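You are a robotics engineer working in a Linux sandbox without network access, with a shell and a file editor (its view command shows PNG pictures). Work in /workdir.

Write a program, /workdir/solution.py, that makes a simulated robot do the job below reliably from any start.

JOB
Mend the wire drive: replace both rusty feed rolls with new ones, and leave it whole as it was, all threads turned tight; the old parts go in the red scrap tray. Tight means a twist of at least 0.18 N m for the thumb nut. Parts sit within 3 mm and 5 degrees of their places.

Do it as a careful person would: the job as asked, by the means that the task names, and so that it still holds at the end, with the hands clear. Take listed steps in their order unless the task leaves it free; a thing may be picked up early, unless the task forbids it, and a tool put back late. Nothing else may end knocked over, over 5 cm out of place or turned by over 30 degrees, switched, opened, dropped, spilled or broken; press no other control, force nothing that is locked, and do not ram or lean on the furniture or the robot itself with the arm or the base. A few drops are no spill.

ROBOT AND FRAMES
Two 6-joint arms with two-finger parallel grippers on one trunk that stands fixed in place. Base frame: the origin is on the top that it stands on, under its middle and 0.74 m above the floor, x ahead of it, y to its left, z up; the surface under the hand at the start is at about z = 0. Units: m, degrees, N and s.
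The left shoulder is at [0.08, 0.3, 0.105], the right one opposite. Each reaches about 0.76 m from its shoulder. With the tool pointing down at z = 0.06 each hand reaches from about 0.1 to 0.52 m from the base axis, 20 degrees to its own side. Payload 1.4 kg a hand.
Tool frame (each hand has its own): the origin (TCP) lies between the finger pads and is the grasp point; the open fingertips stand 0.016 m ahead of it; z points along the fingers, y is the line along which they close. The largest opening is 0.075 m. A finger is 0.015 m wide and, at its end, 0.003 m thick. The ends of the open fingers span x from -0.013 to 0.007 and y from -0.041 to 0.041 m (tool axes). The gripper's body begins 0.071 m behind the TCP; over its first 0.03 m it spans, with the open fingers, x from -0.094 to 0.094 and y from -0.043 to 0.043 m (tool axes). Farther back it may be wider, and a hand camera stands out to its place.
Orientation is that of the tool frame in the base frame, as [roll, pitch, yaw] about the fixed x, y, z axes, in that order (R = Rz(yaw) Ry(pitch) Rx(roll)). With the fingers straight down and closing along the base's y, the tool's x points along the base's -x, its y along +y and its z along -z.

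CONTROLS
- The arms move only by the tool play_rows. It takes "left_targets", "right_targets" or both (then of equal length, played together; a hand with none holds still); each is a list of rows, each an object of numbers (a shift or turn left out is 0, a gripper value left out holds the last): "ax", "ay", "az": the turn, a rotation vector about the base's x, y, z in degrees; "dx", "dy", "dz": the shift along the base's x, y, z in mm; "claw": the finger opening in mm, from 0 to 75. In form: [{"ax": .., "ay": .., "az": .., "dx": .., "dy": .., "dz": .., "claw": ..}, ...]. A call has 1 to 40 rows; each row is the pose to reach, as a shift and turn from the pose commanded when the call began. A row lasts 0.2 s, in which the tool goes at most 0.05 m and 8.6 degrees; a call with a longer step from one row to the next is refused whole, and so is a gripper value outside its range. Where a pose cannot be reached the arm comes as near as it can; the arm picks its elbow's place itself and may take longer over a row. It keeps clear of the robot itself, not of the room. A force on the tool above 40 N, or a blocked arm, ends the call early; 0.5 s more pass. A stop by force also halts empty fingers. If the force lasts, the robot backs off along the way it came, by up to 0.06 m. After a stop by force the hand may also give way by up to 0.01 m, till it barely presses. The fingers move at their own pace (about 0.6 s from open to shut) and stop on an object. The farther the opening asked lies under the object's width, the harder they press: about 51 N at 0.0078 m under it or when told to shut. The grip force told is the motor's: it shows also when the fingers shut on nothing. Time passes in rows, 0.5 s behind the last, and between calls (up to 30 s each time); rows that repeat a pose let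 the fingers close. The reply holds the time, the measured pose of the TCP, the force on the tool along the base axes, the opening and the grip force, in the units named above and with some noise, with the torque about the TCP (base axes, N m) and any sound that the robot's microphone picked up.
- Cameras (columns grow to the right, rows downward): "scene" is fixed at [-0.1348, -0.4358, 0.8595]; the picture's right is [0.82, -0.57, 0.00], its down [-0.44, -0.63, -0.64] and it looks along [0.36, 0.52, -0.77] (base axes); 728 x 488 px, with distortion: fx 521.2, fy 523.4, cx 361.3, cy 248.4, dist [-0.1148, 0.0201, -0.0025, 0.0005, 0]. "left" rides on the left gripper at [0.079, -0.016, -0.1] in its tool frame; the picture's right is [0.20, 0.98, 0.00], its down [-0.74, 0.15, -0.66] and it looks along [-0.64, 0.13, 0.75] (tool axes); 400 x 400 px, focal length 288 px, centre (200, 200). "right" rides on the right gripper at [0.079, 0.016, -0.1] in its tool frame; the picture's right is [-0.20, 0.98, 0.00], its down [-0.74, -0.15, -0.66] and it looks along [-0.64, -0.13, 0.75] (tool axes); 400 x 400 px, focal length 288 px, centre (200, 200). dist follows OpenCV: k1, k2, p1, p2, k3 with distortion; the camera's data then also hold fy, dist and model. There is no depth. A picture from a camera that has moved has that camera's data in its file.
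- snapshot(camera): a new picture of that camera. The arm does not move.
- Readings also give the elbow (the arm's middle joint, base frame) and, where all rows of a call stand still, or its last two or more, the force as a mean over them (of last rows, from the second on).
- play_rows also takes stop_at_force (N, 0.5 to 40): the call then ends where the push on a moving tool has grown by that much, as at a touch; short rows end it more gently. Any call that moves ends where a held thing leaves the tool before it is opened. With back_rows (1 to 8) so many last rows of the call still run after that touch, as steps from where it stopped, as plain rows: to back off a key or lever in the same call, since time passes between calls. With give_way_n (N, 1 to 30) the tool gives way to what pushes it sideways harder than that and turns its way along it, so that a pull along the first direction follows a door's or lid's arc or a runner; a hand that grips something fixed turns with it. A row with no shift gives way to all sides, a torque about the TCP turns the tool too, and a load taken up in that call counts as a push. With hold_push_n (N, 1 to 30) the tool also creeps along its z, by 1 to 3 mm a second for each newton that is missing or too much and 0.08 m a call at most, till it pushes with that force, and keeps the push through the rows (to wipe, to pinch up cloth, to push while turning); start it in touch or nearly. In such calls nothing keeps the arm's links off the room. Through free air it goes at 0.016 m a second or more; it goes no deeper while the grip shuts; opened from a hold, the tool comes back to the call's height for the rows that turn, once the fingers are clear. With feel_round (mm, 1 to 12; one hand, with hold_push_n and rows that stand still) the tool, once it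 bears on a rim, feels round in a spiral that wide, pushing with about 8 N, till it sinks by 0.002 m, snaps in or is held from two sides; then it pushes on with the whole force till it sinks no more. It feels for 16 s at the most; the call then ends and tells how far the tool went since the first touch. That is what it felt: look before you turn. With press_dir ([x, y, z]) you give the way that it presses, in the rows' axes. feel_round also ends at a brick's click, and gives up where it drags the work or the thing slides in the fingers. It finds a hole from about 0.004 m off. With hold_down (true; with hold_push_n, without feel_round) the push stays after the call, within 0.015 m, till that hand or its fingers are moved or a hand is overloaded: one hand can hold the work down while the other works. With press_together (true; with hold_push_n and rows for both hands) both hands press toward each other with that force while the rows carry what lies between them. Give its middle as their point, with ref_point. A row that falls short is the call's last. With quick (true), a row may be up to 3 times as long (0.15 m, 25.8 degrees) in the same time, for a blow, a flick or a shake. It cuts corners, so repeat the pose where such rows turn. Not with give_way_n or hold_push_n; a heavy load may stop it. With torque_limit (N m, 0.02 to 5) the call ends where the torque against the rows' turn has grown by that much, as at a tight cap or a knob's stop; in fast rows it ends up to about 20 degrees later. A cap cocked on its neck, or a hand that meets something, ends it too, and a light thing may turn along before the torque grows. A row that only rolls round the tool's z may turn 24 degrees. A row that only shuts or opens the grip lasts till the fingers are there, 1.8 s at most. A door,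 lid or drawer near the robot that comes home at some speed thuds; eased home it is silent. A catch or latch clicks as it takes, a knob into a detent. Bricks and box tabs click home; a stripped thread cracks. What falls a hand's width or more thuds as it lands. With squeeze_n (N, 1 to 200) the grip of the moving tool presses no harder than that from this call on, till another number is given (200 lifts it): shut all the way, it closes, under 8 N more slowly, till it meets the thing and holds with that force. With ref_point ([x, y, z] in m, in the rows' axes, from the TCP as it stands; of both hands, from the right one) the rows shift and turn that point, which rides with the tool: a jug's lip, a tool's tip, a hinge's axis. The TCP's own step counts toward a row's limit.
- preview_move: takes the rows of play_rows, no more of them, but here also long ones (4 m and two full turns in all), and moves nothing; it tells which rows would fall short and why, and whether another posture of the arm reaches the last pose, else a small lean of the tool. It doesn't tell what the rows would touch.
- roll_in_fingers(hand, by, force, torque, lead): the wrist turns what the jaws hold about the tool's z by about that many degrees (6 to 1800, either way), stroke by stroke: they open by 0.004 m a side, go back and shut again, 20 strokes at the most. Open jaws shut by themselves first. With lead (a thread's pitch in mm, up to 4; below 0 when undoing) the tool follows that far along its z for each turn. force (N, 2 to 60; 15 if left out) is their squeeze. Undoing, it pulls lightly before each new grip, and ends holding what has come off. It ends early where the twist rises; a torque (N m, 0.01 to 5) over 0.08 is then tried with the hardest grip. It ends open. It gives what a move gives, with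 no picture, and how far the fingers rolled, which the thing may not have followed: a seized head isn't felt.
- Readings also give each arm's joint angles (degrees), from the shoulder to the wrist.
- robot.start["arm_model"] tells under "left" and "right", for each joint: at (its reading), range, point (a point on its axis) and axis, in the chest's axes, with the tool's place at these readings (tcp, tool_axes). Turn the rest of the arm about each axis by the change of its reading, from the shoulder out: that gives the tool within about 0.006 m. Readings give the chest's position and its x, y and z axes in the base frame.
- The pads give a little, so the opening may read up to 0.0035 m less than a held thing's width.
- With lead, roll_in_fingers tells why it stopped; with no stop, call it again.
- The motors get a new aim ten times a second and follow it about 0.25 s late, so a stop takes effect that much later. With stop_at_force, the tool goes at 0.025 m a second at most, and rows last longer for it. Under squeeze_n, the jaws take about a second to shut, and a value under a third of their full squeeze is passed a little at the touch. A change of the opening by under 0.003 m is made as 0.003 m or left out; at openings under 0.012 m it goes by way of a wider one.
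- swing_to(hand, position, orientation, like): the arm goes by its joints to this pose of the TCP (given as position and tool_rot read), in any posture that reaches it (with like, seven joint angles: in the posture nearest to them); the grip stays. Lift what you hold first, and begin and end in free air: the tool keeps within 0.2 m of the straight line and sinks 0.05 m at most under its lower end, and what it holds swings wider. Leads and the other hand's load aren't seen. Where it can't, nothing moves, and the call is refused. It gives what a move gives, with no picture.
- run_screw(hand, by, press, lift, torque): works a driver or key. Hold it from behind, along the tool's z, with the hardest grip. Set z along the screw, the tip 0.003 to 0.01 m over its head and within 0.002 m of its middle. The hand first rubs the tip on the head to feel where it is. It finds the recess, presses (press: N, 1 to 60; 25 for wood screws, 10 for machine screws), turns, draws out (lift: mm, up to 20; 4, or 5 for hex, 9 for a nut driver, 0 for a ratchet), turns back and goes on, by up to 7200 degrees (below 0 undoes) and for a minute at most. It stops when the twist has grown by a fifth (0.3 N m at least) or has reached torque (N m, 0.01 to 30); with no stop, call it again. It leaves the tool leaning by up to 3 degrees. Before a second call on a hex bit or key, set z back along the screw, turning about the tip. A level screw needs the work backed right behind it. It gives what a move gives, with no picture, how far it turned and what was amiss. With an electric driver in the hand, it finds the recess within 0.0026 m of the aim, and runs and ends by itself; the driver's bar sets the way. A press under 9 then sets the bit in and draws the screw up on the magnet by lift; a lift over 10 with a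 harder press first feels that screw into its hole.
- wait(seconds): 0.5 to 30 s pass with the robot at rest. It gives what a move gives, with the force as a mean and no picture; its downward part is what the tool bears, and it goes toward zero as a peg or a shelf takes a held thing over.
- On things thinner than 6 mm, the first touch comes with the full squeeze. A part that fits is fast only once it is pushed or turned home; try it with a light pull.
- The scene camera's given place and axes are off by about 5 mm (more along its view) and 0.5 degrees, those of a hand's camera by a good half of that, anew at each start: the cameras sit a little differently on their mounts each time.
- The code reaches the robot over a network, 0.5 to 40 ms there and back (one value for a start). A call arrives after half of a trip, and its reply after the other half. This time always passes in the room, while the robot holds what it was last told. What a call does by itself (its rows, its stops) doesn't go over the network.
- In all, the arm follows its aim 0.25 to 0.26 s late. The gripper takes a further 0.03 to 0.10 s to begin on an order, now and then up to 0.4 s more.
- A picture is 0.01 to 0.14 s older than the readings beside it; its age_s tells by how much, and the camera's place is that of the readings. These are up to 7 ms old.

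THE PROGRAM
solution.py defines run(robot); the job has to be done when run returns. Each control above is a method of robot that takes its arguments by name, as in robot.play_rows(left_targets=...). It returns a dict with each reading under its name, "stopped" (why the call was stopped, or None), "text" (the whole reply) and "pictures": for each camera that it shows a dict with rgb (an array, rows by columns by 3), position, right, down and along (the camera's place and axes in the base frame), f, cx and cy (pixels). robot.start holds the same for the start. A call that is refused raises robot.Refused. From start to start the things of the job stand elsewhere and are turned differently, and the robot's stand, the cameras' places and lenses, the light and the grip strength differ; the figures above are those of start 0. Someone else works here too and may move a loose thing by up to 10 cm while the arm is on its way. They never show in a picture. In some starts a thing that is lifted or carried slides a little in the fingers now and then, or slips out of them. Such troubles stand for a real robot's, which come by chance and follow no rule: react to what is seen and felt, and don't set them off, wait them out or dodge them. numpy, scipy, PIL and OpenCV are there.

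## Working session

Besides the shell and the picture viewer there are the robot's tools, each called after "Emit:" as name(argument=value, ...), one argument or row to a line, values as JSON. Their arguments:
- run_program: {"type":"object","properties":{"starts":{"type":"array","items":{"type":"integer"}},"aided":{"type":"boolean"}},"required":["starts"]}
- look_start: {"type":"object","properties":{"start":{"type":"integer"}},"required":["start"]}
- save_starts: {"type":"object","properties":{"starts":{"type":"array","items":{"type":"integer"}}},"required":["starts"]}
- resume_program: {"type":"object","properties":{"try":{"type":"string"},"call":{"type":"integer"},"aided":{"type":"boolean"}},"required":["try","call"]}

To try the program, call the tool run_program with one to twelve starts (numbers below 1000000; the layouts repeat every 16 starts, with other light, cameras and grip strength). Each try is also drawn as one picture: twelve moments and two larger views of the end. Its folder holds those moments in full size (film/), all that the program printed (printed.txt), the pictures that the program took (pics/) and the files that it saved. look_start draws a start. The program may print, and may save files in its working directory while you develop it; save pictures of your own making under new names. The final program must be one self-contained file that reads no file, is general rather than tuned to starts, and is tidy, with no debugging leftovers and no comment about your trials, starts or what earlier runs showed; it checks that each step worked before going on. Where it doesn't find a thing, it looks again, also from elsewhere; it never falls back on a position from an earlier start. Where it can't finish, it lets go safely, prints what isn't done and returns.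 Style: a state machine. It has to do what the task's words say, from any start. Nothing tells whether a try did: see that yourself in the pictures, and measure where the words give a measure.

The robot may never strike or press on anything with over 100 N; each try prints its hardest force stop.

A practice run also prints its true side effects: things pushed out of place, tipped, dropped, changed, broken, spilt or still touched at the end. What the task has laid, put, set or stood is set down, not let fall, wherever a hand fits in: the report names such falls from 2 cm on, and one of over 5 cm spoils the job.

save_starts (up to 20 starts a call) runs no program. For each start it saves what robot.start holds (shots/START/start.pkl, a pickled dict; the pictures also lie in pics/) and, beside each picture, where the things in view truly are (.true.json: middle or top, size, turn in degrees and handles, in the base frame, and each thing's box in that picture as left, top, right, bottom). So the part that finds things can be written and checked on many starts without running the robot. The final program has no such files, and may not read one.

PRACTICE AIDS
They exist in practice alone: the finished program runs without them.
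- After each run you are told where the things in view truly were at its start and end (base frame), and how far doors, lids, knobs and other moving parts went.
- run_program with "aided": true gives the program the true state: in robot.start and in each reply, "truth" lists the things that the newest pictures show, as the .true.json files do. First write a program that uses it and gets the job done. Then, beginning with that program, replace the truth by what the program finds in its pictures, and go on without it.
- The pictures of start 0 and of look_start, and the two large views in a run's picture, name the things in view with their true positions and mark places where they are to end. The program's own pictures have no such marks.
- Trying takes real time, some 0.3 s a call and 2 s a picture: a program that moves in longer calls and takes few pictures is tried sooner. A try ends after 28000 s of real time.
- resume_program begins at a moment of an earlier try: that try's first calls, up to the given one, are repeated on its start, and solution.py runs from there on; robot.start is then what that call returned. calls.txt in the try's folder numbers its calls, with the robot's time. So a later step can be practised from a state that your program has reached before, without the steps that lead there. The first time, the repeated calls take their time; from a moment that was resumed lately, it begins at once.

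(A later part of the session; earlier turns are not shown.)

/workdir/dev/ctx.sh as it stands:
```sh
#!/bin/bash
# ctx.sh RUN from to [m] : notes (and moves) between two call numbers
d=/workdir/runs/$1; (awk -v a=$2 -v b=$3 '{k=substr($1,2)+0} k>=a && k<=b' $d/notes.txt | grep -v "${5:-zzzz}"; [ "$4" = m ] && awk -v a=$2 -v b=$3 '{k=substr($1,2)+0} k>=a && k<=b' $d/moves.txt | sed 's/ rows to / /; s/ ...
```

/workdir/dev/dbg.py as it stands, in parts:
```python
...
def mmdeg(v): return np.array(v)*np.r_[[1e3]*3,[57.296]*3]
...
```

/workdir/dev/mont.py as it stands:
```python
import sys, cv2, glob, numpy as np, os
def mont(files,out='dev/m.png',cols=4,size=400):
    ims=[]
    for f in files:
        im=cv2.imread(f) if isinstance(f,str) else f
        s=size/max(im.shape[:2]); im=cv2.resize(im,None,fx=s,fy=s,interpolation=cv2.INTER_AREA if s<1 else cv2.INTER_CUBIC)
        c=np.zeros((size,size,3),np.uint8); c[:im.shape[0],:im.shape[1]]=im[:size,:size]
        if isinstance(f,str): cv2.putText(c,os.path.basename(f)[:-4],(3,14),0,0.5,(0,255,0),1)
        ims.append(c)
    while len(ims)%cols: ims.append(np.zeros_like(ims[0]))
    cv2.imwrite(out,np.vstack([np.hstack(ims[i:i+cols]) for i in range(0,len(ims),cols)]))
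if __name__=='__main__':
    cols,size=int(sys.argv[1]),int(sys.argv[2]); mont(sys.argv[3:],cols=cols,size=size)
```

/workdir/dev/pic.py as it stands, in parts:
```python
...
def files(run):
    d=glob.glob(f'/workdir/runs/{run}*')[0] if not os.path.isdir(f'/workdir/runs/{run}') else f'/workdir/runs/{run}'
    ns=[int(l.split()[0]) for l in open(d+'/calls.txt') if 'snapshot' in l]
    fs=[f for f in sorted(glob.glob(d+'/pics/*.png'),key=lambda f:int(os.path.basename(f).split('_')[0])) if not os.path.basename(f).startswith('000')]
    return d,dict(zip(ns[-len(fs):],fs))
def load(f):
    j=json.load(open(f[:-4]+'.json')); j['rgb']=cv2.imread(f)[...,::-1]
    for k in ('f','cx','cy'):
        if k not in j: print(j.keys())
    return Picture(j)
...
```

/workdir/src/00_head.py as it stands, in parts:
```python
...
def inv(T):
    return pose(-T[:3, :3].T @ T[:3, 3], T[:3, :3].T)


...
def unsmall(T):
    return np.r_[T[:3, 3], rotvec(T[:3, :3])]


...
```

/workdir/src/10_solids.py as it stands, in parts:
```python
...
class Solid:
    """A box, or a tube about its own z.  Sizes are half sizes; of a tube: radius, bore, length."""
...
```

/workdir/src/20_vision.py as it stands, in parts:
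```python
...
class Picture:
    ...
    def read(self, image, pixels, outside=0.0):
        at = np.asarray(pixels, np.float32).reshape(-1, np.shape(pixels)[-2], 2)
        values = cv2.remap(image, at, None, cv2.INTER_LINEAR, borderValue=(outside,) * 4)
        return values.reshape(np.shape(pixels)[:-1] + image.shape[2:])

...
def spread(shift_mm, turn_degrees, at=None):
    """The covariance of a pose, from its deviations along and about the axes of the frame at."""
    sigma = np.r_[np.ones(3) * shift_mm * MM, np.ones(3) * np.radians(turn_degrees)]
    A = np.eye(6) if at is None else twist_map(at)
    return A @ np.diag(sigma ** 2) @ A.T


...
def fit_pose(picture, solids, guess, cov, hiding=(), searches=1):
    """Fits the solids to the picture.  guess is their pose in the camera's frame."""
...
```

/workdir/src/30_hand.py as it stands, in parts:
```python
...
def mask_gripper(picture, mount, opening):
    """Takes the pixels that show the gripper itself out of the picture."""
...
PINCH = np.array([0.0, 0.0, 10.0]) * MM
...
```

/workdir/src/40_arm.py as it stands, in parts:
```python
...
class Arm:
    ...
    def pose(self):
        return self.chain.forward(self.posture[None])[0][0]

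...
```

Emit:
run_program(
  starts=[42,43,35,46,64,65,66,67,68,69,71,72],
  aided=true,
)

```text
start 42: the program ran to its end; ended at 1174 s after 773 calls; force stops 0; side effects: none; picture: runs/027_start42/film.png
truly, at the start (base frame, m): new feed roll middle [0.183, -0.173, 0.006], turned -104.0 degrees; new feed roll middle [0.427, -0.313, 0.006], turned 27.0 degrees; roll guard middle [0.288, -0.1, 0.111], turned -90.0 degrees; scrap top [0.37, 0.2, 0.004], turned -90.0 degrees; red scrap tray middle [0.37, 0.2, 0.015], turned -90.0 degrees; peg board middle [0.3, -0.37, 0.01], turned -90.0 degrees; leaflet middle [0.617, -0.047, 0.133], turned -93.0 degrees
truly, at the end (base frame, m): roll guard middle [0.288, -0.1, 0.111], turned -90.0 degrees; rusty feed roll middle [0.372, 0.229, 0.01], turned -70.0 degrees; rusty feed roll middle [0.374, 0.164, 0.01], turned -66.0 degrees; scrap top [0.37, 0.2, 0.004], turned -90.0 degrees; peg board middle [0.3, -0.37, 0.01], turned -90.0 degrees; red scrap tray middle [0.37, 0.2, 0.015], turned -90.0 degrees
ROLL_ON: the new roll is not where it was
ROLL_ON: stopped in row 9 (right hand): the held thing left the tool; the commanded pose is now the measured one
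SCRAP_ROLL: the left hand does not get to its place
done: both rolls are replaced, both nuts tight, the guard clicked home, the old rolls in the tray

start 43: the program ran to its end; ended at 1077 s after 675 calls; force stops 0; side effects: none; picture: runs/027_start43/film.png
truly, at the start (base frame, m): new feed roll middle [0.114, -0.105, 0.006], turned 7.0 degrees; roll guard middle [0.188, 0.1, 0.111], turned -90.0 degrees; scrap top [0.27, 0.4, 0.004], turned -90.0 degrees; red scrap tray middle [0.27, 0.4, 0.015], turned -90.0 degrees; peg board middle [0.2, -0.17, 0.01], turned -90.0 degrees; leaflet middle [0.54, 0.025, 0.133], turned -82.0 degrees
truly, at the end (base frame, m): roll guard middle [0.188, 0.1, 0.111], turned -90.0 degrees; rusty feed roll middle [0.27, 0.43, 0.01], turned 70.0 degrees; rusty feed roll middle [0.273, 0.371, 0.01], turned -9.0 degrees; scrap top [0.27, 0.4, 0.004], turned -90.0 degrees; red scrap tray middle [0.27, 0.4, 0.015], turned -90.0 degrees; peg board middle [0.2, -0.17, 0.01], turned -90.0 degrees
done: both rolls are replaced, both nuts tight, the guard clicked home, the old rolls in the tray

start 35: the program ran to its end; ended at 960 s after 706 calls; force stops 0; side effects: none; picture: runs/027_start35/film.png
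truly, at the start (base frame, m): new feed roll middle [0.427, -0.239, 0.006], turned 134.0 degrees; new feed roll middle [0.227, -0.132, 0.006], turned -162.0 degrees; roll guard middle [0.288, 0.0, 0.111], turned -90.0 degrees; rusty feed roll middle [0.304, 0.033, 0.096], turned -90.0 degrees; rusty feed roll middle [0.304, -0.033, 0.096], turned -90.0 degrees; scrap top [0.37, 0.3, 0.004], turned -90.0 degrees; red scrap tray middle [0.37, 0.3, 0.015], turned -90.0 degrees; peg board middle [0.3, -0.27, 0.01], turned -90.0 degrees; leaflet middle [0.628, 0.013, 0.133], turned -105.0 degrees
truly, at the end (base frame, m): new feed roll middle [0.304, 0.033, 0.096], turned -157.0 degrees; new feed roll middle [0.304, -0.033, 0.096], turned -149.0 degrees; roll guard middle [0.288, 0.0, 0.111], turned -90.0 degrees; rusty feed roll middle [0.37, 0.331, 0.01], turned -11.0 degrees; rusty feed roll middle [0.37, 0.272, 0.01], turned 31.0 degrees; scrap top [0.37, 0.3, 0.004], turned -90.0 degrees; red scrap tray middle [0.37, 0.3, 0.015], turned -90.0 degrees; peg board middle [0.3, -0.27, 0.01], turned -90.0 degrees
done: both rolls are replaced, both nuts tight, the guard clicked home, the old rolls in the tray

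start 46: the program ran to its end; ended at 1686 s after 1173 calls; force stops 0; side effects: none; picture: runs/027_start46/film.png
truly, at the start (base frame, m): new feed roll middle [0.185, -0.064, 0.006], turned -102.0 degrees; new feed roll middle [0.335, -0.149, 0.006], turned 142.0 degrees; roll guard middle [0.288, 0.0, 0.111], turned -90.0 degrees; scrap top [0.37, 0.3, 0.004], turned -90.0 degrees; red scrap tray middle [0.37, 0.3, 0.015], turned -90.0 degrees; peg board middle [0.3, -0.27, 0.01], turned -90.0 degrees; leaflet middle [0.622, -0.102, 0.133], turned -83.0 degrees
truly, at the end (base frame, m): roll guard middle [0.288, 0.0, 0.111], turned -90.0 degrees; rusty feed roll middle [0.369, 0.332, 0.01], turned -59.0 degrees; rusty feed roll middle [0.369, 0.271, 0.01], turned 21.0 degrees; scrap top [0.37, 0.3, 0.004], turned -90.0 degrees; red scrap tray middle [0.37, 0.3, 0.015], turned -90.0 degrees; peg board middle [0.3, -0.27, 0.01], turned -90.0 degrees
GUARD_OFF: stopped in row 9 (left hand): the held thing left the tool; the commanded pose is now the measured one
ROLL_ON: the new roll is not where it was
NUT_ON: the right arm can't follow that way
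NUT_ON: the right hand does not get to its place
NUT_ON: the right hand does not get to its place
PUT_ASIDE: stopped in row 33 (right hand): the held thing left the tool; the commanded pose is now the measured one
NUT_ON: the right hand does not get to its place
GUARD_ON: the guard can't be made out
done: both rolls are replaced, both nuts tight, the guard clicked home, the old rolls in the tray

start 64: the program ran to its end; ended at 1680 s after 1000 calls; force stops 0; side effects: none; picture: runs/027_start64/film.png
truly, at the start (base frame, m): new feed roll middle [0.147, -0.223, 0.006], turned -41.0 degrees; new feed roll middle [0.163, -0.049, 0.006], turned 6.0 degrees; roll guard middle [0.238, 0.0, 0.111], turned -90.0 degrees; scrap top [0.32, 0.3, 0.004], turned -90.0 degrees; red scrap tray middle [0.32, 0.3, 0.015], turned -90.0 degrees; peg board middle [0.25, -0.27, 0.01], turned -90.0 degrees; leaflet middle [0.625, 0.11, 0.133], turned -100.0 degrees
truly, at the end (base frame, m): roll guard middle [0.238, 0.0, 0.111], turned -90.0 degrees; rusty feed roll middle [0.319, 0.331, 0.01], turned -60.0 degrees; rusty feed roll middle [0.319, 0.271, 0.01], turned 21.0 degrees; scrap top [0.32, 0.3, 0.004], turned -90.0 degrees; red scrap tray middle [0.32, 0.3, 0.015], turned -90.0 degrees; peg board middle [0.25, -0.27, 0.01], turned -90.0 degrees
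NUT_ON: injected slip
GUARD_ON: injected slip
the guard is nowhere to be seen
done: both rolls are replaced, both nuts tight, the guard clicked home, the old rolls in the tray

start 65: the program ran to its end; ended at 1548 s after 1164 calls; force stops 0; side effects: none; picture: runs/027_start65/film.png
truly, at the start (base frame, m): new feed roll middle [0.433, -0.29, 0.006], turned 124.0 degrees; new feed roll middle [0.286, -0.463, 0.006], turned -33.0 degrees; roll guard middle [0.288, -0.05, 0.111], turned -90.0 degrees; rusty feed roll middle [0.304, -0.017, 0.096], turned -90.0 degrees; rusty feed roll middle [0.304, -0.083, 0.096], turned -90.0 degrees; scrap top [0.37, 0.25, 0.004], turned -90.0 degrees; red scrap tray middle [0.37, 0.25, 0.015], turned -90.0 degrees; peg board middle [0.3, -0.32, 0.01], turned -90.0 degrees; leaflet middle [0.67, -0.036, 0.133], turned -96.0 degrees
truly, at the end (base frame, m): new feed roll middle [0.304, -0.017, 0.096], turned 73.0 degrees; roll guard middle [0.288, -0.05, 0.111], turned -90.0 degrees; rusty feed roll middle [0.369, 0.281, 0.01], turned -60.0 degrees; rusty feed roll middle [0.371, 0.217, 0.01], turned -59.0 degrees; scrap top [0.37, 0.25, 0.004], turned -90.0 degrees; peg board middle [0.3, -0.319, 0.01], turned -90.0 degrees; red scrap tray middle [0.37, 0.25, 0.015], turned -90.0 degrees
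ROLL_ON: injected slip
ROLL_ON: injected slip
NUT_ON: the right hand does not get to its place
NUT_ON: injected slip
NUT_ON: the right hand does not get to its place
NUT_ON: the right hand does not get to its place
NUT_ON: the right hand does not get to its place
done: both rolls are replaced, both nuts tight, the guard clicked home, the old rolls in the tray

start 66: the program ran to its end; ended at 7476 s after 2588 calls; force stops 0; side effects: none; picture: runs/027_start66/film.png
truly, at the start (base frame, m): new feed roll middle [0.278, -0.081, 0.013], turned -5.0 degrees; new feed roll middle [0.101, 0.072, 0.006], turned 56.0 degrees; roll guard middle [0.188, 0.05, 0.111], turned -90.0 degrees; scrap top [0.27, 0.35, 0.004], turned -90.0 degrees; red scrap tray middle [0.27, 0.35, 0.015], turned -90.0 degrees; peg board middle [0.278, -0.174, 0.01], turned -67.0 degrees; leaflet middle [0.554, 0.157, 0.133], turned -88.0 degrees
truly, at the end (base frame, m): new feed roll middle [0.204, 0.083, 0.096], turned -127.0 degrees; new feed roll middle [0.204, 0.017, 0.096], turned 100.0 degrees; thumb nut middle [0.204, 0.083, 0.11], turned 51.0 degrees; thumb nut middle [0.244, 0.095, 0.092], turned 94.0 degrees; roll guard middle [0.323, 0.512, 0.025], turned -10.0 degrees; rusty feed roll middle [0.268, 0.381, 0.01], turned -13.0 degrees; rusty feed roll middle [0.275, 0.316, 0.01], turned -60.0 degrees; scrap top [0.27, 0.35, 0.004], turned -90.0 degrees; red scrap tray middle [0.27, 0.35, 0.015], turned -90.0 degrees; peg board middle [0.272, -0.176, 0.01], turned -63.0 degrees
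NUT_OFF: injected slip
CLEAR_DRIVE: no hand can get at the thumb nut
CLEAR_DRIVE: the thumb nut is not where it was
FIND_PARTS: injected slip
NUT_ON: the thumb nut can't be made out
NUT_ON: the thumb nut is not where it was
the thumb nut is nowhere to be seen
CLEAR_DRIVE: there is less room round the thumb nut than it seemed
the thumb nut is nowhere to be seen
NUT_ON: the thumb nut is not where it was
CLEAR_DRIVE: the thumb nut is not where it was
CLEAR_DRIVE: the thumb nut can't be made out
CLEAR_DRIVE: the thumb nut is not where it was
CLEAR_DRIVE: the fingers do not get down beside the thumb nut
NUT_ON: the thumb nut is not where it was
NUT_ON: no hand can get at the thumb nut
NUT_ON: no hand can get at the thumb nut
NUT_ON: no hand can get at the thumb nut
NUT_ON: no hand can get at the thumb nut
not done: 0 rusty rolls are not in the tray, 0 new rolls not on their shafts, 1 thumb nuts not tight, and the guard is not latched

start 67: the program ran to its end; ended at 4997 s after 1953 calls; force stops 0; side effects: none; picture: runs/027_start67/film.png
truly, at the start (base frame, m): new feed roll middle [0.427, -0.239, 0.006], turned 134.0 degrees; new feed roll middle [0.227, -0.132, 0.006], turned -162.0 degrees; roll guard middle [0.288, 0.0, 0.111], turned -90.0 degrees; scrap top [0.37, 0.3, 0.004], turned -90.0 degrees; red scrap tray middle [0.37, 0.3, 0.015], turned -90.0 degrees; peg board middle [0.3, -0.27, 0.01], turned -90.0 degrees; leaflet middle [0.628, 0.013, 0.133], turned -105.0 degrees
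truly, at the end (base frame, m): roll guard middle [0.288, 0.0, 0.111], turned -90.0 degrees; rusty feed roll middle [0.37, 0.325, 0.01], turned 80.0 degrees; rusty feed roll middle [0.369, 0.269, 0.01], turned 22.0 degrees; scrap top [0.37, 0.3, 0.004], turned -90.0 degrees; red scrap tray middle [0.37, 0.3, 0.015], turned -90.0 degrees; peg board middle [0.3, -0.27, 0.01], turned -90.0 degrees
NUT_OFF: injected slip
ROLL_ON: the new roll is not where it was
NUT_ON: injected slip
NUT_ON: injected slip
the thumb nut is nowhere to be seen
NUT_ON: the thumb nut is not where it was
the thumb nut is nowhere to be seen
NUT_ON: the thumb nut can't be made out
done: both rolls are replaced, both nuts tight, the guard clicked home, the old rolls in the tray

start 68: the program ran to its end; ended at 5357 s after 1957 calls; force stops 1, the hardest at 40 N; side effects: none; picture: runs/027_start68/film.png
truly, at the start (base frame, m): new feed roll middle [0.213, -0.101, 0.006], turned 35.0 degrees; new feed roll middle [0.172, -0.007, 0.006], turned 85.0 degrees; roll guard middle [0.238, 0.05, 0.111], turned -90.0 degrees; scrap top [0.32, 0.35, 0.004], turned -90.0 degrees; red scrap tray middle [0.32, 0.35, 0.015], turned -90.0 degrees; peg board middle [0.25, -0.22, 0.01], turned -90.0 degrees; leaflet middle [0.55, -0.02, 0.133], turned -99.0 degrees
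truly, at the end (base frame, m): new feed roll middle [0.254, 0.017, 0.096], turned 35.0 degrees; new feed roll middle [0.254, 0.083, 0.096], turned -90.0 degrees; thumb nut middle [0.254, 0.083, 0.11], turned 25.0 degrees; thumb nut middle [-0.027, 0.214, 0.014], turned -26.0 degrees; roll guard middle [0.349, 0.523, 0.033], turned -17.0 degrees; rusty feed roll middle [0.32, 0.379, 0.01], turned 59.0 degrees; rusty feed roll middle [0.32, 0.321, 0.01], turned -13.0 degrees; scrap top [0.32, 0.35, 0.004], turned -90.0 degrees; red scrap tray middle [0.32, 0.35, 0.015], turned -90.0 degrees; peg board middle [0.25, -0.22, 0.01], turned -90.0 degrees
NUT_OFF: injected slip
the thumb nut is nowhere to be seen
SCRAP_ROLL: injected slip
ROLL_ON: the left hand does not get to its place
ROLL_ON: injected slip
NUT_ON: stopped in row 3 (left hand): the force on the tool passed its limit at 40 N (the readings are from after the stop); the commanded pose is now the measured one
NUT_ON: the thumb nut is not where it was
the thumb nut is nowhere to be seen
NUT_ON: the thumb nut is not where it was
the thumb nut is nowhere to be seen
not done: 0 rusty rolls are not in the tray, 0 new rolls not on their shafts, 1 thumb nuts not tight, and the guard is not latched

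start 69: the program ran to its end; ended at 1454 s after 927 calls; force stops 0; side effects: none; picture: runs/027_start69/film.png
truly, at the start (base frame, m): new feed roll middle [0.274, -0.376, 0.006], turned -124.0 degrees; new feed roll middle [0.457, -0.363, 0.014], turned -132.0 degrees; roll guard middle [0.288, -0.1, 0.111], turned -90.0 degrees; rusty feed roll middle [0.304, -0.067, 0.096], turned -90.0 degrees; rusty feed roll middle [0.304, -0.133, 0.096], turned -90.0 degrees; scrap top [0.37, 0.2, 0.004], turned -90.0 degrees; peg board middle [0.409, -0.344, 0.01], turned -83.0 degrees; red scrap tray middle [0.37, 0.2, 0.015], turned -90.0 degrees; leaflet middle [0.609, 0.008, 0.133], turned -72.0 degrees
truly, at the end (base frame, m): new feed roll middle [0.304, -0.133, 0.096], turned 31.0 degrees; new feed roll middle [0.304, -0.067, 0.096], turned -128.0 degrees; roll guard middle [0.288, -0.1, 0.111], turned -90.0 degrees; rusty feed roll middle [0.369, 0.228, 0.01], turned -97.0 degrees; rusty feed roll middle [0.371, 0.17, 0.01], turned -118.0 degrees; scrap top [0.37, 0.2, 0.004], turned -90.0 degrees; peg board middle [0.409, -0.344, 0.01], turned -83.0 degrees; red scrap tray middle [0.37, 0.2, 0.015], turned -90.0 degrees
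SCRAP_ROLL: injected slip
SCRAP_ROLL: injected slip
ROLL_ON: the new roll can't be made out beside its seat
ROLL_ON: injected slip
done: both rolls are replaced, both nuts tight, the guard clicked home, the old rolls in the tray

start 71: the program ran to its end; ended at 1125 s after 742 calls; force stops 0; side effects: none; picture: runs/027_start71/film.png
truly, at the start (base frame, m): new feed roll middle [0.236, -0.023, 0.006], turned 72.0 degrees; new feed roll middle [0.114, -0.113, 0.006], turned 166.0 degrees; roll guard middle [0.288, 0.1, 0.111], turned -90.0 degrees; scrap top [0.37, 0.4, 0.004], turned -90.0 degrees; red scrap tray middle [0.37, 0.4, 0.015], turned -90.0 degrees; peg board middle [0.3, -0.17, 0.01], turned -90.0 degrees; leaflet middle [0.622, 0.18, 0.133], turned -76.0 degrees
truly, at the end (base frame, m): roll guard middle [0.288, 0.1, 0.111], turned -90.0 degrees; rusty feed roll middle [0.37, 0.433, 0.01], turned 80.0 degrees; rusty feed roll middle [0.375, 0.37, 0.01], turned -25.0 degrees; scrap top [0.37, 0.4, 0.004], turned -90.0 degrees; red scrap tray middle [0.37, 0.4, 0.015], turned -90.0 degrees; peg board middle [0.3, -0.17, 0.01], turned -90.0 degrees
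NUT_OFF: the thumb nut can't be made out
NUT_OFF: injected slip
SCRAP_ROLL: injected slip
ROLL_ON: injected slip
done: both rolls are replaced, both nuts tight, the guard clicked home, the old rolls in the tray

start 72: the program ran to its end; ended at 2068 s after 885 calls; force stops 0; side effects: wd worn1 was dropped, not set down; picture: runs/027_start72/film.png
truly, at the start (base frame, m): roll guard middle [0.188, 0.0, 0.111], turned -90.0 degrees; scrap top [0.27, 0.3, 0.004], turned -90.0 degrees; red scrap tray middle [0.27, 0.3, 0.015], turned -90.0 degrees; peg board middle [0.2, -0.27, 0.01], turned -90.0 degrees; leaflet middle [0.552, 0.015, 0.133], turned -94.0 degrees
truly, at the end (base frame, m): thumb nut middle [0.378, 0.449, 0.009], turned -114.0 degrees; thumb nut middle [0.251, -0.496, 0.009], turned 48.0 degrees; roll guard middle [0.334, 0.526, 0.033], turned 19.0 degrees; rusty feed roll middle [0.269, 0.334, 0.01], turned 46.0 degrees; rusty feed roll middle [0.278, 0.324, 0.022], turned -19.0 degrees; scrap top [0.27, 0.3, 0.004], turned -90.0 degrees; red scrap tray middle [0.27, 0.3, 0.015], turned -90.0 degrees; peg board middle [0.2, -0.27, 0.01], turned -90.0 degrees
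SCRAP_ROLL: injected slip
SCRAP_ROLL: injected slip
SCRAP_ROLL: injected slip
the rusty roll is nowhere to be seen
the rusty roll is nowhere to be seen
the rusty roll is nowhere to be seen
not done: 1 rusty rolls are not in the tray, 2 new rolls not on their shafts, 2 thumb nuts not tight, and the guard is not latched
```

```bash
cd /workdir; grep -h "STATE\|TROUBLE" runs/027_start46/notes.txt | cut -c1-110 | tr '\n' ';' | sed 's/STATE //g; s/ cpu=[0-9]*//g'; echo; grep -h "TROUBLE" runs/027_start65/notes.txt runs/027_start42/notes.txt| cut -c1-110
```

```text
#0 PREPARE t=0;#0 FIND_DRIVE t=0;#20 FIND_PARTS t=50;#42 GUARD_OFF t=121;#59 TROUBLE GUARD_OFF stopped in row 9 (left hand): the held thing left the tool; the commanded pose is now th;#59 RECOVER t=146;#64 FIND_PARTS t=150;#74 NUT_OFF t=176;#162 NUT_OFF t=307;#252 SCRAP_ROLL t=443;#276 SCRAP_ROLL t=475;#299 FIND_PARTS t=508;#307 ROLL_ON t=522;#354 ROLL_ON t=579;#356 TROUBLE ROLL_ON the new roll is not where it was;#356 RECOVER t=586;#360 FIND_PARTS t=590;#371 ROLL_ON t=620;#420 NUT_ON t=676;#459 TIGHTEN t=723;#524 NUT_ON t=826;#611 TROUBLE NUT_ON the right arm can't follow that way;#611 RECOVER t=915;#616 PUT_ASIDE t=920;#627 NUT_ON t=934;#664 TROUBLE NUT_ON the right hand does not get to its place;#664 RECOVER t=976;#669 PUT_ASIDE t=981;#683 NUT_ON t=1002;#732 TROUBLE NUT_ON the right hand does not get to its place;#732 RECOVER t=1050;#737 PUT_ASIDE t=1055;#738 TROUBLE PUT_ASIDE stopped in row 33 (right hand): the held thing left the tool; the commanded pose is now;#738 RECOVER t=1065;#743 FIND_PARTS t=1069;#753 NUT_ON t=1085;#832 TROUBLE NUT_ON the right hand does not get to its place;#832 RECOVER t=1190;#837 PUT_ASIDE t=1194;#851 NUT_ON t=1216;#910 TIGHTEN t=1274;#970 GUARD_ON t=1374;#1020 TROUBLE GUARD_ON the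 guard can't be made out;#1020 RECOVER t=1463;#1024 FIND_PARTS t=1467;#1034 GUARD_ON t=1490;#1139 PRESS_GUARD t=1645;#1170 INSPECT t=1672;
#366 TROUBLE ROLL_ON injected slip
#399 TROUBLE ROLL_ON injected slip
#510 TROUBLE NUT_ON the right hand does not get to its place
#546 TROUBLE NUT_ON injected slip
#606 TROUBLE NUT_ON the right hand does not get to its place
#671 TROUBLE NUT_ON the right hand does not get to its place
#939 TROUBLE NUT_ON the right hand does not get to its place
#298 TROUBLE ROLL_ON the new roll is not where it was
#330 TROUBLE ROLL_ON stopped in row 9 (right hand): the held thing left the tool; the commanded pose is now th
#600 TROUBLE SCRAP_ROLL the left hand does not get to its place
```

```bash
cd /workdir; dev/ctx.sh 027_start46 524 668 - "locate\|lower z" | cut -c1-120 | head -120
```

```text
#524 STATE NUT_ON t=826 cpu=86
#524 grip for thumb nut 1.675970919340164 ('right', 'rel lean 0', 'world lean 0', 'heading -38', 0.029)
#534 hover error [0.4 2.4 2.2] 0.26310554169994405
#538 hover error [0.3 -0.7 1.6] 0.24723817075509252
#539 down lag [0.7 0.5 1.4]
#540 down lag then [0.3 0.2 -0.9]
#543 lifted lag [-0.1 2. -4.6] 0.0268
#544 grip 0.81 24 [-0.1 0.4 -0.1 -0. -0.1 0. ]
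#547 grip 0.82 23 [-0.1 0. 0.1 0. -0.1 -0. ]
#547 drive 0.70 280 jump [-0.5 0.6 0.4 -0.2 -0.1 0.1]
#551 grip 0.72 20 [0.4 0.1 -0.2 0. -2.6 -0. ]
#551 drive 0.68 286 jump [1.3 -0. 0.3 -0. 0.1 0.2]
#551 hover error [-2.1 1.3 0.9] 2.623543724556618
#558 grip 0.66 17 [0.3 0.1 -0.3 0. -1.6 0. ]
#558 drive 0.69 293 jump [0.4 0. 0.7 -0.1 0. 0.1]
#558 hover error [-1.2 0.4 -0.6] 1.3403820863628708
#565 grip 0.60 16 [0.3 0. -0.3 0. -1.4 -0. ]
#565 drive 0.70 292 jump [0.2 -0.1 0.1 0. 0. 0.1]
#565 hover error [0.4 0.8 -1.2] 1.3155143552979252
#567 grip 0.69 17 [1. 0.4 -0.8 -0. -2.3 0. ]
#567 drive 0.71 302 jump [0.2 0.2 0.3 -0.1 0. 0. ]
#567 hover error [-0.8 1.2 -1.8] 1.9728358088887032
#571 grip 0.63 16 [0.9 0.5 -0.7 -0.1 -1. 0.1]
#571 drive 0.70 303 jump [-0.3 0.1 0. -0. -0. -0. ]
#571 hover error [-0. 0.8 -2. ] 1.0501723330034765
#579 pull from z 125.1 rose 10.3 lag [0.1 2.2 3.2] 0.0266
#582 grip 0.74 24 [-2.1 -0.7 2.1 0. -4. -0.3]
#582 drive 0.72 293 jump [-0.3 0.2 -0.4 0. -0. -0.1]
#589 grip 0.68 16 [-3.9 -0.9 1.9 -0. -16.6 -0.2]
#589 drive 0.70 307 jump [1.1 -0. 0.5 -0. 0.2 0.1]
#589 hover error [-0.9 -0.3 2.4] 16.34723757306814
#596 grip 0.59 14 [0.4 0.1 -0.8 -0.1 -1.6 -0.1]
#596 drive 0.68 261 jump [-0.4 -0.6 1. -0. -0. 0.1]
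#596 hover error [-0.4 -1.3 -1.9] 1.5890865356269277
#603 grip 0.53 16 [-0.8 -0.1 1.9 0.1 -0.4 0.1]
#603 drive 0.68 260 jump [0. -0. 0.3 -0. 0. 0. ]
#603 hover error [-0.3 0.3 1.5] 0.15094495638839184
#605 grip 0.54 16 [-0.9 -0. 2.1 0.1 -0.4 0.1]
#605 drive 0.67 257 jump [0.1 -0.1 0.2 -0. 0. 0. ]
#605 hover error [-0.3 0.3 1.4] 0.1740671790667637
#607 grip 0.49 15 [-1. -0.1 2.1 0.1 -0.5 0.1]
#607 drive 0.67 254 jump [-0. -0.1 0.1 -0. 0. -0. ]
#607 hover error [-0.3 0.2 1.4] 0.17368290833947986
#611 TROUBLE NUT_ON the right arm can't follow that way
#611 STATE RECOVER t=915 cpu=97
#614 pull from z 128.7 rose 7.9 lag [0.9 -0.4 -0.6] 0.0266
#616 grip 0.60 14 [-0.5 0.1 1.2 0.1 -1. 0. ]
#616 drive 0.70 192 jump [-0.6 0.5 -0. -0.1 -0.1 0. ]
#616 STATE PUT_ASIDE t=920 cpu=98
#616 park thumb nut [200. -500. 0.] 15.711728094040717 tilt 0
#618 grip 0.78 25 [7. 1.6 -5.8 0.1 0.5 -0.3]
#623 set down at [199.1 -499.2 11.3]
#627 STATE NUT_ON t=934 cpu=100
#627 grip for thumb nut 1.1049765464840968 ('right', 'rel lean 0', 'world lean 0', 'heading -54', 0.029)
#633 hover error [-0.5 -0.3 -0.3] 0.4014772764068367
#634 down lag [-0.1 0.5 1.2]
#637 down lag then [-0.7 -0. -1.7]
#640 lifted lag [-0.2 -0.7 -2.9] 0.0278
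#641 grip 0.75 25 [-0. -0.5 -1.8 0.2 -0.3 -0. ]
#644 grip 0.82 25 [-0.1 -0.1 0.2 -0. -1.3 -0. ]
#644 drive 0.71 277 jump [-0.7 -0.1 0.1 0. -0. -0. ]
#649 grip 0.73 21 [0.4 -0.1 -0.5 -0.1 -1.9 -0. ]
#649 drive 0.68 281 jump [1.6 0.7 0.6 -0.2 0.1 0.2]
#649 hover error [-1.4 2. -0. ] 1.9254757386560517
#656 grip 0.59 16 [0.1 0.1 0.1 -0.1 -0.3 -0. ]
#656 drive 0.70 291 jump [-0.8 -0.1 -0.1 0. -0.1 -0.2]
#656 hover error [1.1 -0.7 -1.6] 0.4617767162513513
#659 grip 0.54 16 [1.3 0.4 -1.1 -0.1 -1.6 0. ]
#659 drive 0.69 292 jump [-0.7 -0.3 0.1 0. -0.1 -0. ]
#659 hover error [0.3 -0.3 -1.7] 0.23617214777996992
#661 grip 0.63 18 [0.5 0.1 -0.4 -0.1 -1.4 0. ]
#661 drive 0.69 291 jump [0.1 0.1 0.2 -0. 0. 0. ]
#661 hover error [-0.6 0.7 -2.3] 1.2949828945320878
#664 grip 0.74 20 [0.2 -0. -0.3 -0. -2.5 -0. ]
#664 drive 0.71 297 jump [1.6 0.5 0.4 -0.1 0.2 0.2]
#664 hover error [-1.4 1.4 -1.6] 2.254887990069729
#664 TROUBLE NUT_ON the right hand does not get to its place
#664 STATE RECOVER t=976 cpu=105
#667 pull from z 130.6 rose 7.5 lag [-1. -0.1 -1.7] 0.0278
```

```bash
cd /workdir; python3 dev/pic.py 027_start46 4 400 644:grip:z 649:grip:z 656:grip:z 659:grip:z 661:grip:z 664:grip:z 582:grip:z 589:grip:z
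```

```text
(no output)
```

View /workdir/dev/m.png

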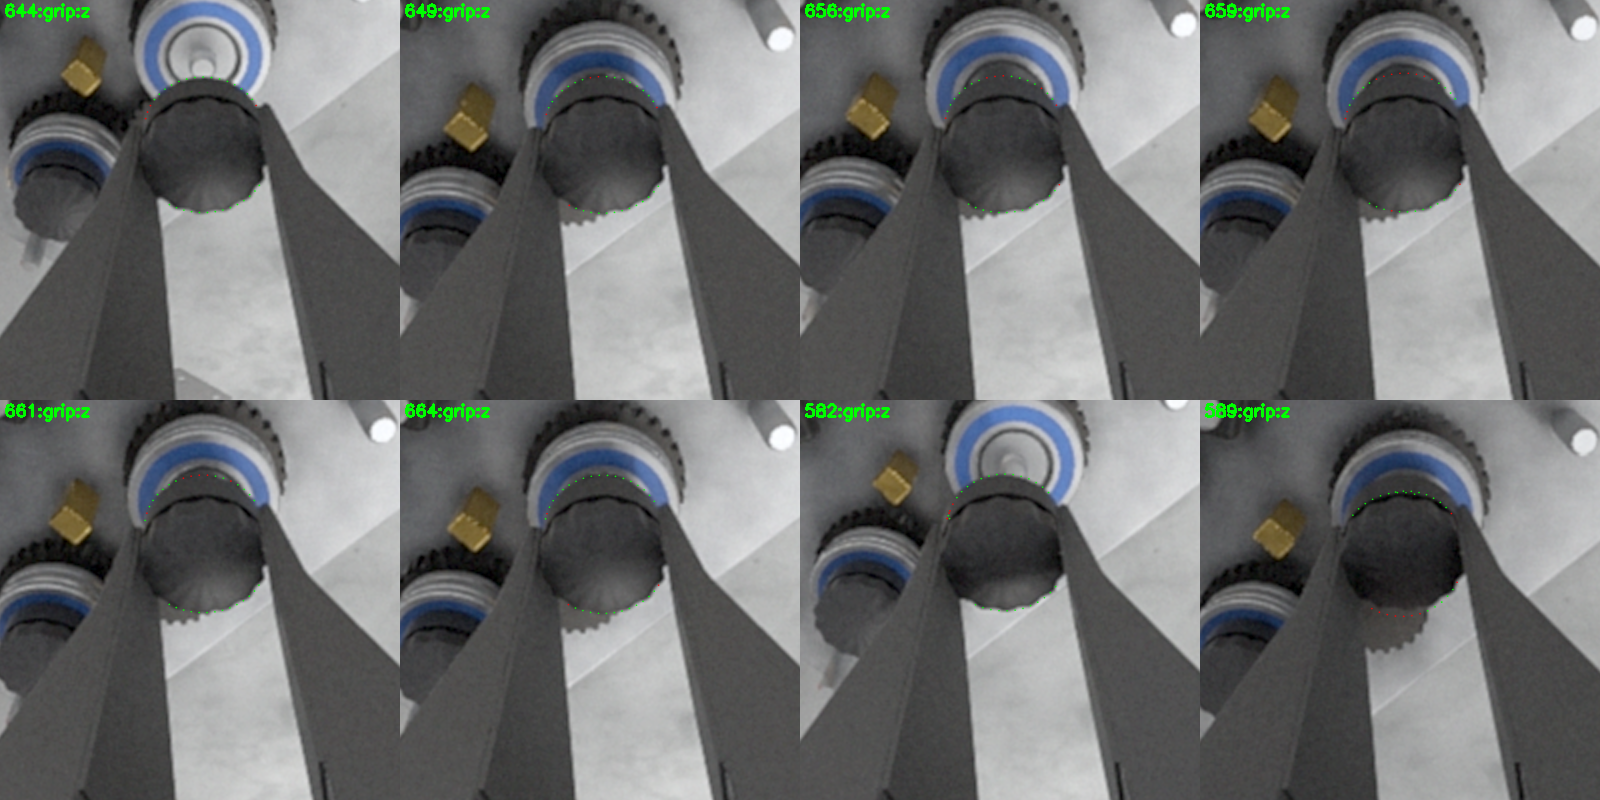

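```bash
cd /workdir; ls runs/027_start46/pics | head -8; ls runs | tr '\n' ' ' | cut -c1-1500; du -sh runs; df -h /workdir | tail -1; cat dev/lib.py | head -40; grep -h " grip [01]" runs/02[57]_start*/notes.txt | awk '{print}' | wc -l
```

```text
000_left.json
000_left.png
000_right.json
000_right.png
000_scene.json
000_scene.png
007_scene.json
007_scene.png
002_start0 003_start0 004_start0 005_start0 006_start0 007_start0 008_start0 011_start0 011_start1 011_start2 011_start3 011_start4 011_start8 012_start3 012_start4 013_start0 014_start0 015_start0 016_start0 017_start0 017_start3 018_start0 018_start3 019_start0 019_start11 019_start2 019_start3 019_start5 019_start9 020_start0 021_start0 022_start0 023_start16 023_start17 023_start18 023_start21 023_start23 023_start27 024_start32 024_start33 024_start34 024_start35 024_start36 024_start38 024_start40 024_start41 024_start42 024_start44 024_start45 024_start46 025_start32 025_start33 025_start34 025_start35 025_start37 025_start39 025_start42 025_start43 025_start46 025_start47 025_start48 025_start49 026_start0 026_start1 026_start10 026_start11 026_start12 026_start14 026_start2 026_start3 026_start4 026_start7 026_start8 026_start9 027_start35 027_start42 027_start43 027_start46 027_start64 027_start65 027_start66 027_start67 027_start68 027_start69 027_start71 027_start72 
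2.9G	runs
/dev/vda        252G  4.5G   77G   6% /
import pickle,sys,glob,time,os
for f in sorted(glob.glob('/workdir/src/[0-4]*.py')): exec(compile(open(f).read(),f,'exec'))
np.set_printoptions(precision=2,suppress=True,linewidth=200)
exec(open('/workdir/dev/mont.py').read().split("if __name__")[0])
def reading(r,side): return pose(r[side+'_position'],Rotation.from_euler('xyz',r[side+'_tool_rot'],degrees=True).as_matrix())
def shots(run):
    L=pickle.load(open(f'/workdir/runs/{run}/log.pkl','rb')); out=[]
    for tag,r,k in L:
        if 'left_position' in r: last=r
        if tag=='snap' and k['side']!='scene': out.append((k['side'],r,last))
    return out
def mmdeg(v): return np.array(v)*np.r_[[1e3]*3,[57.296]*3]
def bgr(pic,s=2): return cv2.resize(pic.rgb[...,::-1].astype(np.uint8),None,fx=s,fy=s,interpolation=cv2.INTER_CUBIC)
def overlay(pic,solids,T,hiding=(),s=2,e=None):
    im=bgr(pic,s); im=(255*(im/255.)**0.7).astype(np.uint8)
    if e is None: e=find_edges(pic,placed(solids,T),hiding,4)
    if e is None: return im
    sure=e.match(pic,e.points,1.0)[1]
    for u,q,a in zip(e.pixels,sure,e.alike):
        cv2.circle(im,tuple(np.round(((u+0.5)*s-0.5)*4).astype(int)),4,((0,255,0) if q>0.5 else (0,0,255)) if not a else ((255,255,0) if q>0.5 else (255,0,255)),-1,cv2.LINE_AA,2)
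    return im
996
```

```bash
cd /workdir; cat > dev/g1.py <<'E'
"""Replay of the grip fits: agreement when the grip is kept against when it is fitted freely."""
exec(open('/workdir/dev/pic.py').read().split("if __name__")[0])
def un(l): return [Solid(*s) for s in l]
for run in sys.argv[2:]:
    d,fs=files(run); kept=[k for k in pickle.load(open(d+'/kept.pkl','rb')) if k['tag']=='grip' and k['held'].startswith(sys.argv[1])]
    anchor=None; lastT=None; line=''
    for k in kept:
        solids,guess,cov,hiding,_=k['args']; solids,hiding=un(solids),un(hiding)
        pic=load(fs[k['n']]); mask_gripper(pic,k['mount'],k['width'])
        new=lastT is None or np.abs(guess-lastT).max()>1e-6
        if new:
            if line: print(line)
            anchor=guess; line='%s #%d '%(run[-2:],k['n'])
        lastT=k['T'] if k['ag']>0.55 else guess
        at=inv(anchor)@inv(k['mount'])@pose(PINCH)
        same=fit_pose(pic,solids,anchor,spread(np.array([0.5,0.5,0.5]),np.array([0.5,0.5,0.5]),at),hiding,0)
        free=fit_pose(pic,solids,anchor,spread(np.array([3,0.7,3]),np.array([1.5,6,2]),at),hiding,1)
        v=mmdeg(unsmall(inv(at)@inv(anchor)@free.T@at))
        line+='| %.2f %+.2f (%.1f %.1f %.0f) '%(same.agreement,free.agreement-same.agreement,v[0],v[2],v[4])
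        if new or free.agreement>same.agreement+0.08: anchor=free.T; line+='*'
    print(line)
E
python3 dev/g1.py thumb 027_start46 027_start65 027_start42 027_start35 | sed 's/0\././g' | cut -c1-420
```

```text
46 #149 | .78 +.00 (.4 .1 -1) *| .80 +.00 (-.2 .2 0) 
46 #238 | .82 -.00 (-.4 -.3 -0) *| .83 -.03 (.0 .0 0) 
46 #434 | .77 +.00 (.1 -.2 -0) *| .78 -.00 (-.1 .1 0) | .64 -.01 (.2 -.1 -1) | .65 +.04 (.4 -.4 -1) | .64 +.02 (.2 -.1 -1) 
46 #544 | .79 +.03 (-.1 -.1 -0) *| .82 -.00 (-.1 .1 -0) | .74 -.01 (.3 -.1 -3) | .61 +.01 (.4 -.4 -2) | .56 +.02 (.6 -.6 -2) | .59 -.00 (.7 -.6 -3) | .53 +.01 (1.4 -.8 -3) | .69 +.01 (.3 .3 -1) | .65 +.01 (.0 .7 -2) | .59 +.06 (.7 -.4 -0) | .58 +.01 (1.1 -.8 2) | .58 +.01 (-.5 1.4 0) | .60 +.01 (1.2 -.7 1) | .68 +.01 (-.0 1.0 -1) | .82 -.03 (.2 .4 -1) 
46 #641 | .77 -.02 (-.0 -1.8 -0) *| .79 +.03 (-.1 .2 -1) | .69 +.04 (.3 -.3 -2) | .60 +.02 (.2 -.1 -2) | .54 +.01 (1.3 -.9 -3) | .59 +.02 (.6 -.5 -3) | .68 +.09 (.7 -.6 -4) *| .82 -.02 (-.9 1.0 0) | .85 -.05 (-.7 .8 2) 
46 #702 | .84 +.00 (.7 -.7 -0) *| .85 -.03 (-.1 1.0 -0) | .68 -.01 (.3 .6 -3) | .63 +.00 (.5 .6 -2) | .62 +.12 (1.4 .1 -5) *| .67 +.01 (.3 -.5 -2) | .57 +.02 (-1.0 .6 -1) | .71 +.04 (-1.4 1.2 -2) 
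46 #770 | .83 -.00 (.1 -.4 -0) *| .81 -.02 (.2 -.5 -1) 
46 #809 | .80 +.00 (.3 -.5 -0) *| .79 +.00 (-.1 .0 -0) | .65 -.02 (.5 -.5 -2) | .60 +.01 (.4 -.3 -1) | .62 +.02 (.9 -.7 -4) | .53 +.02 (1.2 -.6 -3) | .49 +.00 (.4 .4 -1) | .72 +.03 (.5 .1 -0) | .80 +.00 (.3 .3 0) 
46 #871 | .82 -.03 (-.2 -.4 0) *| .77 +.00 (-.2 .1 -0) | .62 +.02 (.6 -.5 -3) | .61 +.04 (.1 -.1 -1) | .73 +.01 (.4 -.1 -3) | .59 +.02 (.8 -.5 -3) 
65 #144 | .77 -.03 (-.1 .4 -0) *| .80 +.00 (-.1 .2 0) 
65 #230 | .82 -.03 (-1.2 -.1 -0) *| .77 +.00 (-.2 .3 -0) 
65 #491 | .74 +.00 (.3 -.4 -1) *| .77 +.00 (.1 -.1 -1) | .70 +.05 (.8 -.6 -4) | .60 +.03 (.4 -.3 -2) | .55 +.09 (1.3 -1.1 -4) *| .54 +.01 (.7 -.8 -2) | .71 +.00 (.4 .5 -2) | .81 -.00 (-.0 1.1 0) | .82 +.00 (-.0 1.0 1) 
65 #572 | .82 +.00 (.0 -.6 -0) *| .82 +.00 (.0 -.1 -0) | .59 +.09 (1.7 -1.4 -4) *| .54 +.07 (3.2 -3.4 -2) | .67 -.01 (-.8 1.0 -1) | .71 +.01 (-.7 .9 0) | .60 -.00 (-.7 .9 0) | .78 +.03 (-1.0 1.2 1) | .82 +.01 (-1.1 1.3 2) 
65 #636 | .82 +.00 (.2 -.8 -0) *| .83 +.00 (-.0 -.0 -0) | .54 +.07 (2.2 -1.9 -4) | .53 -.00 (.7 -.5 -2) | .49 -.01 (4.8 -4.6 -3) | .55 +.00 (2.8 -2.7 -2) | .49 -.05 (1.3 -1.2 -1) | .80 +.03 (.0 .1 -1) | .86 +.00 (.1 .1 0) 
65 #704 | .80 +.03 (.1 -.5 0) *| .83 +.00 (-.0 -.0 -0) | .61 +.05 (1.4 -1.1 -4) | .52 +.04 (3.1 -2.8 -4) | .62 +.17 (-4.9 2.0 17) *| .80 -.02 (-.9 1.3 -0) | .80 -.02 (-.9 1.3 -0) 
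65 #909 | .77 +.00 (.4 .1 -0) *| .80 +.00 (-.1 .1 -0) | .52 +.03 (.3 -.2 -0) | .58 +.14 (1.5 -1.2 -5) *| .75 -.00 (-.1 .4 -2) | .68 -.02 (-.4 .6 -2) | .55 +.10 (1.2 .5 -2) *| .78 +.03 (-1.8 .3 -0) | .76 +.01 (-2.0 .4 2) 
65 #972 | .82 +.00 (.6 -.5 0) *| .73 +.06 (-.0 .0 -0) | .66 +.03 (1.0 -.9 -4) | .52 +.12 (2.0 -1.3 -3) *| .65 +.04 (.7 -.4 -2) | .65 -.02 (.4 .2 -2) | .66 -.04 (.4 .3 -3) | .77 +.07 (-1.7 1.0 2) | .54 +.06 (-1.5 .4 -0) | .68 -.04 (-1.4 .4 -1) | .52 +.06 (1.2 -.2 -2) | .73 -.01 (-.5 .1 -3) | .59 +.08 (-1.6 .6 -0) *
42 #132 | .82 +.00 (-.1 .0 -1) *| .83 +.00 (-.0 .2 -1) 
42 #225 | .81 -.01 (-.2 .8 -1) *| .82 +.00 (.0 .0 -0) 
42 #451 | .79 +.03 (.4 -.6 -0) *| .83 +.00 (-.1 .0 -0) | .70 +.01 (.8 -.5 -4) | .64 +.04 (.8 -.5 -4) | .58 +.04 (1.6 -1.3 -4) | .57 +.09 (1.6 -1.2 -4) *
42 #558 | .80 +.00 (.3 -.1 -1) *| .80 +.00 (-.0 -.1 0) | .55 +.01 (.2 -.1 -0) 
35 #129 | .78 +.00 (.5 -.0 -1) *| .81 +.00 (-.2 .2 -0) 
35 #221 | .81 +.00 (.8 -.0 -0) *| .86 +.00 (-.0 .1 0) 
35 #408 | .85 -.02 (-.1 -.7 -1) *| .82 +.00 (.4 -.3 -0) | .74 +.01 (.5 -.4 0) | .73 -.00 (.3 -.3 1) | .69 +.03 (.4 -.4 0) | .74 +.03 (.3 -.2 0) 
35 #525 | .79 +.03 (.5 -.8 -0) *| .82 +.00 (-.1 .1 -1) | .62 +.07 (1.8 -1.2 -6) | .54 -.08 (1.5 -.8 -3) | .53 +.00 (1.4 -.6 -3) | .48 +.05 (2.3 -1.3 -4) | .46 +.08 (2.7 -.9 -4) 
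```

```bash
cd /workdir; python3 dev/g1.py new 027_start46 027_start65 027_start68 027_start69 | sed 's/0\././g' | cut -c1-330; python3 dev/g1.py guard 027_start46 027_start65 027_start43 027_start69 | sed 's/0\././g' | cut -c1-420; dev/ctx.sh 027_start42 585 604 - "locate" | cut -c1-110
```

```text
46 #322 | .78 +.00 (.4 -1.5 0) *| .68 -.01 (1.0 -1.5 -0) | .63 +.03 (.9 -1.4 -0) | .69 +.03 (1.4 -1.9 0) 
46 #388 | .74 +.00 (1.1 -.4 1) *| .78 +.00 (.3 -.4 0) | .78 +.01 (.4 -.5 1) | .78 +.01 (.3 -.5 0) | .78 +.01 (.4 -.6 1) 
65 #303 | .79 +.00 (.8 -1.5 1) *| .78 -.02 (-.1 -.0 -0) | .79 +.00 (.1 -.2 -0) | .79 +.00 (.1 -.1 -0) | .79 -.01 (.2 -.2 -0) | .79 +.00 (.1 -.1 -0) | .79 +.00 (.2 -.2 -0) 
65 #403 | .79 +.01 (1.5 2.3 0) *| .81 +.00 (.2 -.2 0) 
65 #432 | .81 +.01 (.8 -.9 1) *| .76 +.00 (.4 -.7 0) | .78 +.01 (.6 -.8 0) | .77 +.00 (.8 -1.1 0) | .78 +.00 (.6 -.8 0) | .78 +.00 (.7 -1.0 0) | .78 +.00 (.7 -1.0 0) 
68 #954 | .18 +.10 (5.8 -5.8 -14) *| .19 +.05 (-.8 -3.6 -6) 
68 #985 | .78 -.00 (.7 -1.7 1) *| .73 +.01 (-.2 .3 -0) | .75 +.00 (-.3 .4 -0) 
68 #1025 | .74 +.00 (.1 -.8 -0) *| .73 +.00 (-.0 -.0 0) | .74 +.01 (.1 -.1 0) | .77 +.00 (.7 -1.0 1) 
69 #433 | .73 +.01 (.2 -1.2 -0) *| .53 +.00 (.1 -.2 0) | .43 +.00 (.2 -.2 0) | .51 -.00 (-.4 .5 -0) 
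69 #467 | .75 +.02 (.7 -2.3 1) *| .72 +.01 (-.2 .1 -0) | .72 -.00 (-.1 .1 -0) | .73 +.01 (-.1 .0 -0) | .73 +.00 (-.1 .1 -0) 
69 #511 | .79 +.03 (-.1 -1.7 1) *
69 #557 | .62 +.01 (-.3 -.0 -5) *| .75 +.02 (-.1 .0 5) 
69 #583 | .78 +.02 (-.1 -.9 1) *| .73 +.01 (-.1 .1 0) | .71 +.02 (.4 -.7 0) | .71 +.01 (.3 -.6 0) | .72 +.02 (.6 -.8 1) | .74 +.01 (.3 -.4 0) 
46 #58 | .81 +.00 (-.8 .6 -0) *
46 #992 | .82 +.00 (.0 -1.7 0) *| .14 +.59 (1.1 -7.4 -3) *
46 #1048 | .85 -.01 (2.3 1.3 -3) *| .76 +.01 (-1.6 2.3 -0) 
46 #1083 | .81 +.00 (-.3 -.0 0) *| .82 -.00 (-.1 -.0 -0) 
46 #1112 | .80 +.00 (-.0 -.2 0) *| .82 +.00 (2.0 3.5 -1) | .83 +.00 (2.0 3.4 -0) | .83 +.00 (2.0 3.5 -0) 
65 #45 | .83 +.00 (.4 -.1 -0) *| .83 +.00 (-.0 -.2 -0) 
65 #1112 | .83 +.00 (.3 -.1 0) *| .82 +.00 (.1 .2 0) | .82 +.00 (.1 .1 0) 
43 #76 | .82 -.00 (.2 -.1 -0) *| .83 -.00 (-.2 .1 0) 
43 #621 | .82 -.00 (1.2 -.8 -0) *| .82 +.01 (.2 -.1 0) | .83 -.00 (.3 -.1 0) | .82 +.00 (.3 -.2 0) 
69 #97 | .82 -.00 (.1 -.2 -1) *| .82 -.00 (-.2 -.0 0) 
69 #866 | .82 -.00 (.4 -.4 0) *| .81 +.00 (.2 .0 -0) | .81 +.01 (.3 -.1 -0) | .81 +.00 (.2 -.0 -0) | .81 +.01 (.2 -.1 -0) 
#589 hover error [1.5 -0.2 -0.8] 3.856500802396784
#595 hover error [0.8 -1.8 0.9] 4.129505805731421
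#598 hover error [-0.1 -2. 1.5] 2.3751615913867035
#600 hover error [0.6 -3.5 6.9] 3.727849603590901
#600 TROUBLE SCRAP_ROLL the left hand does not get to its place
#600 STATE RECOVER t=919 cpu=93
#604 STATE FIND_PARTS t=923 cpu=93
```

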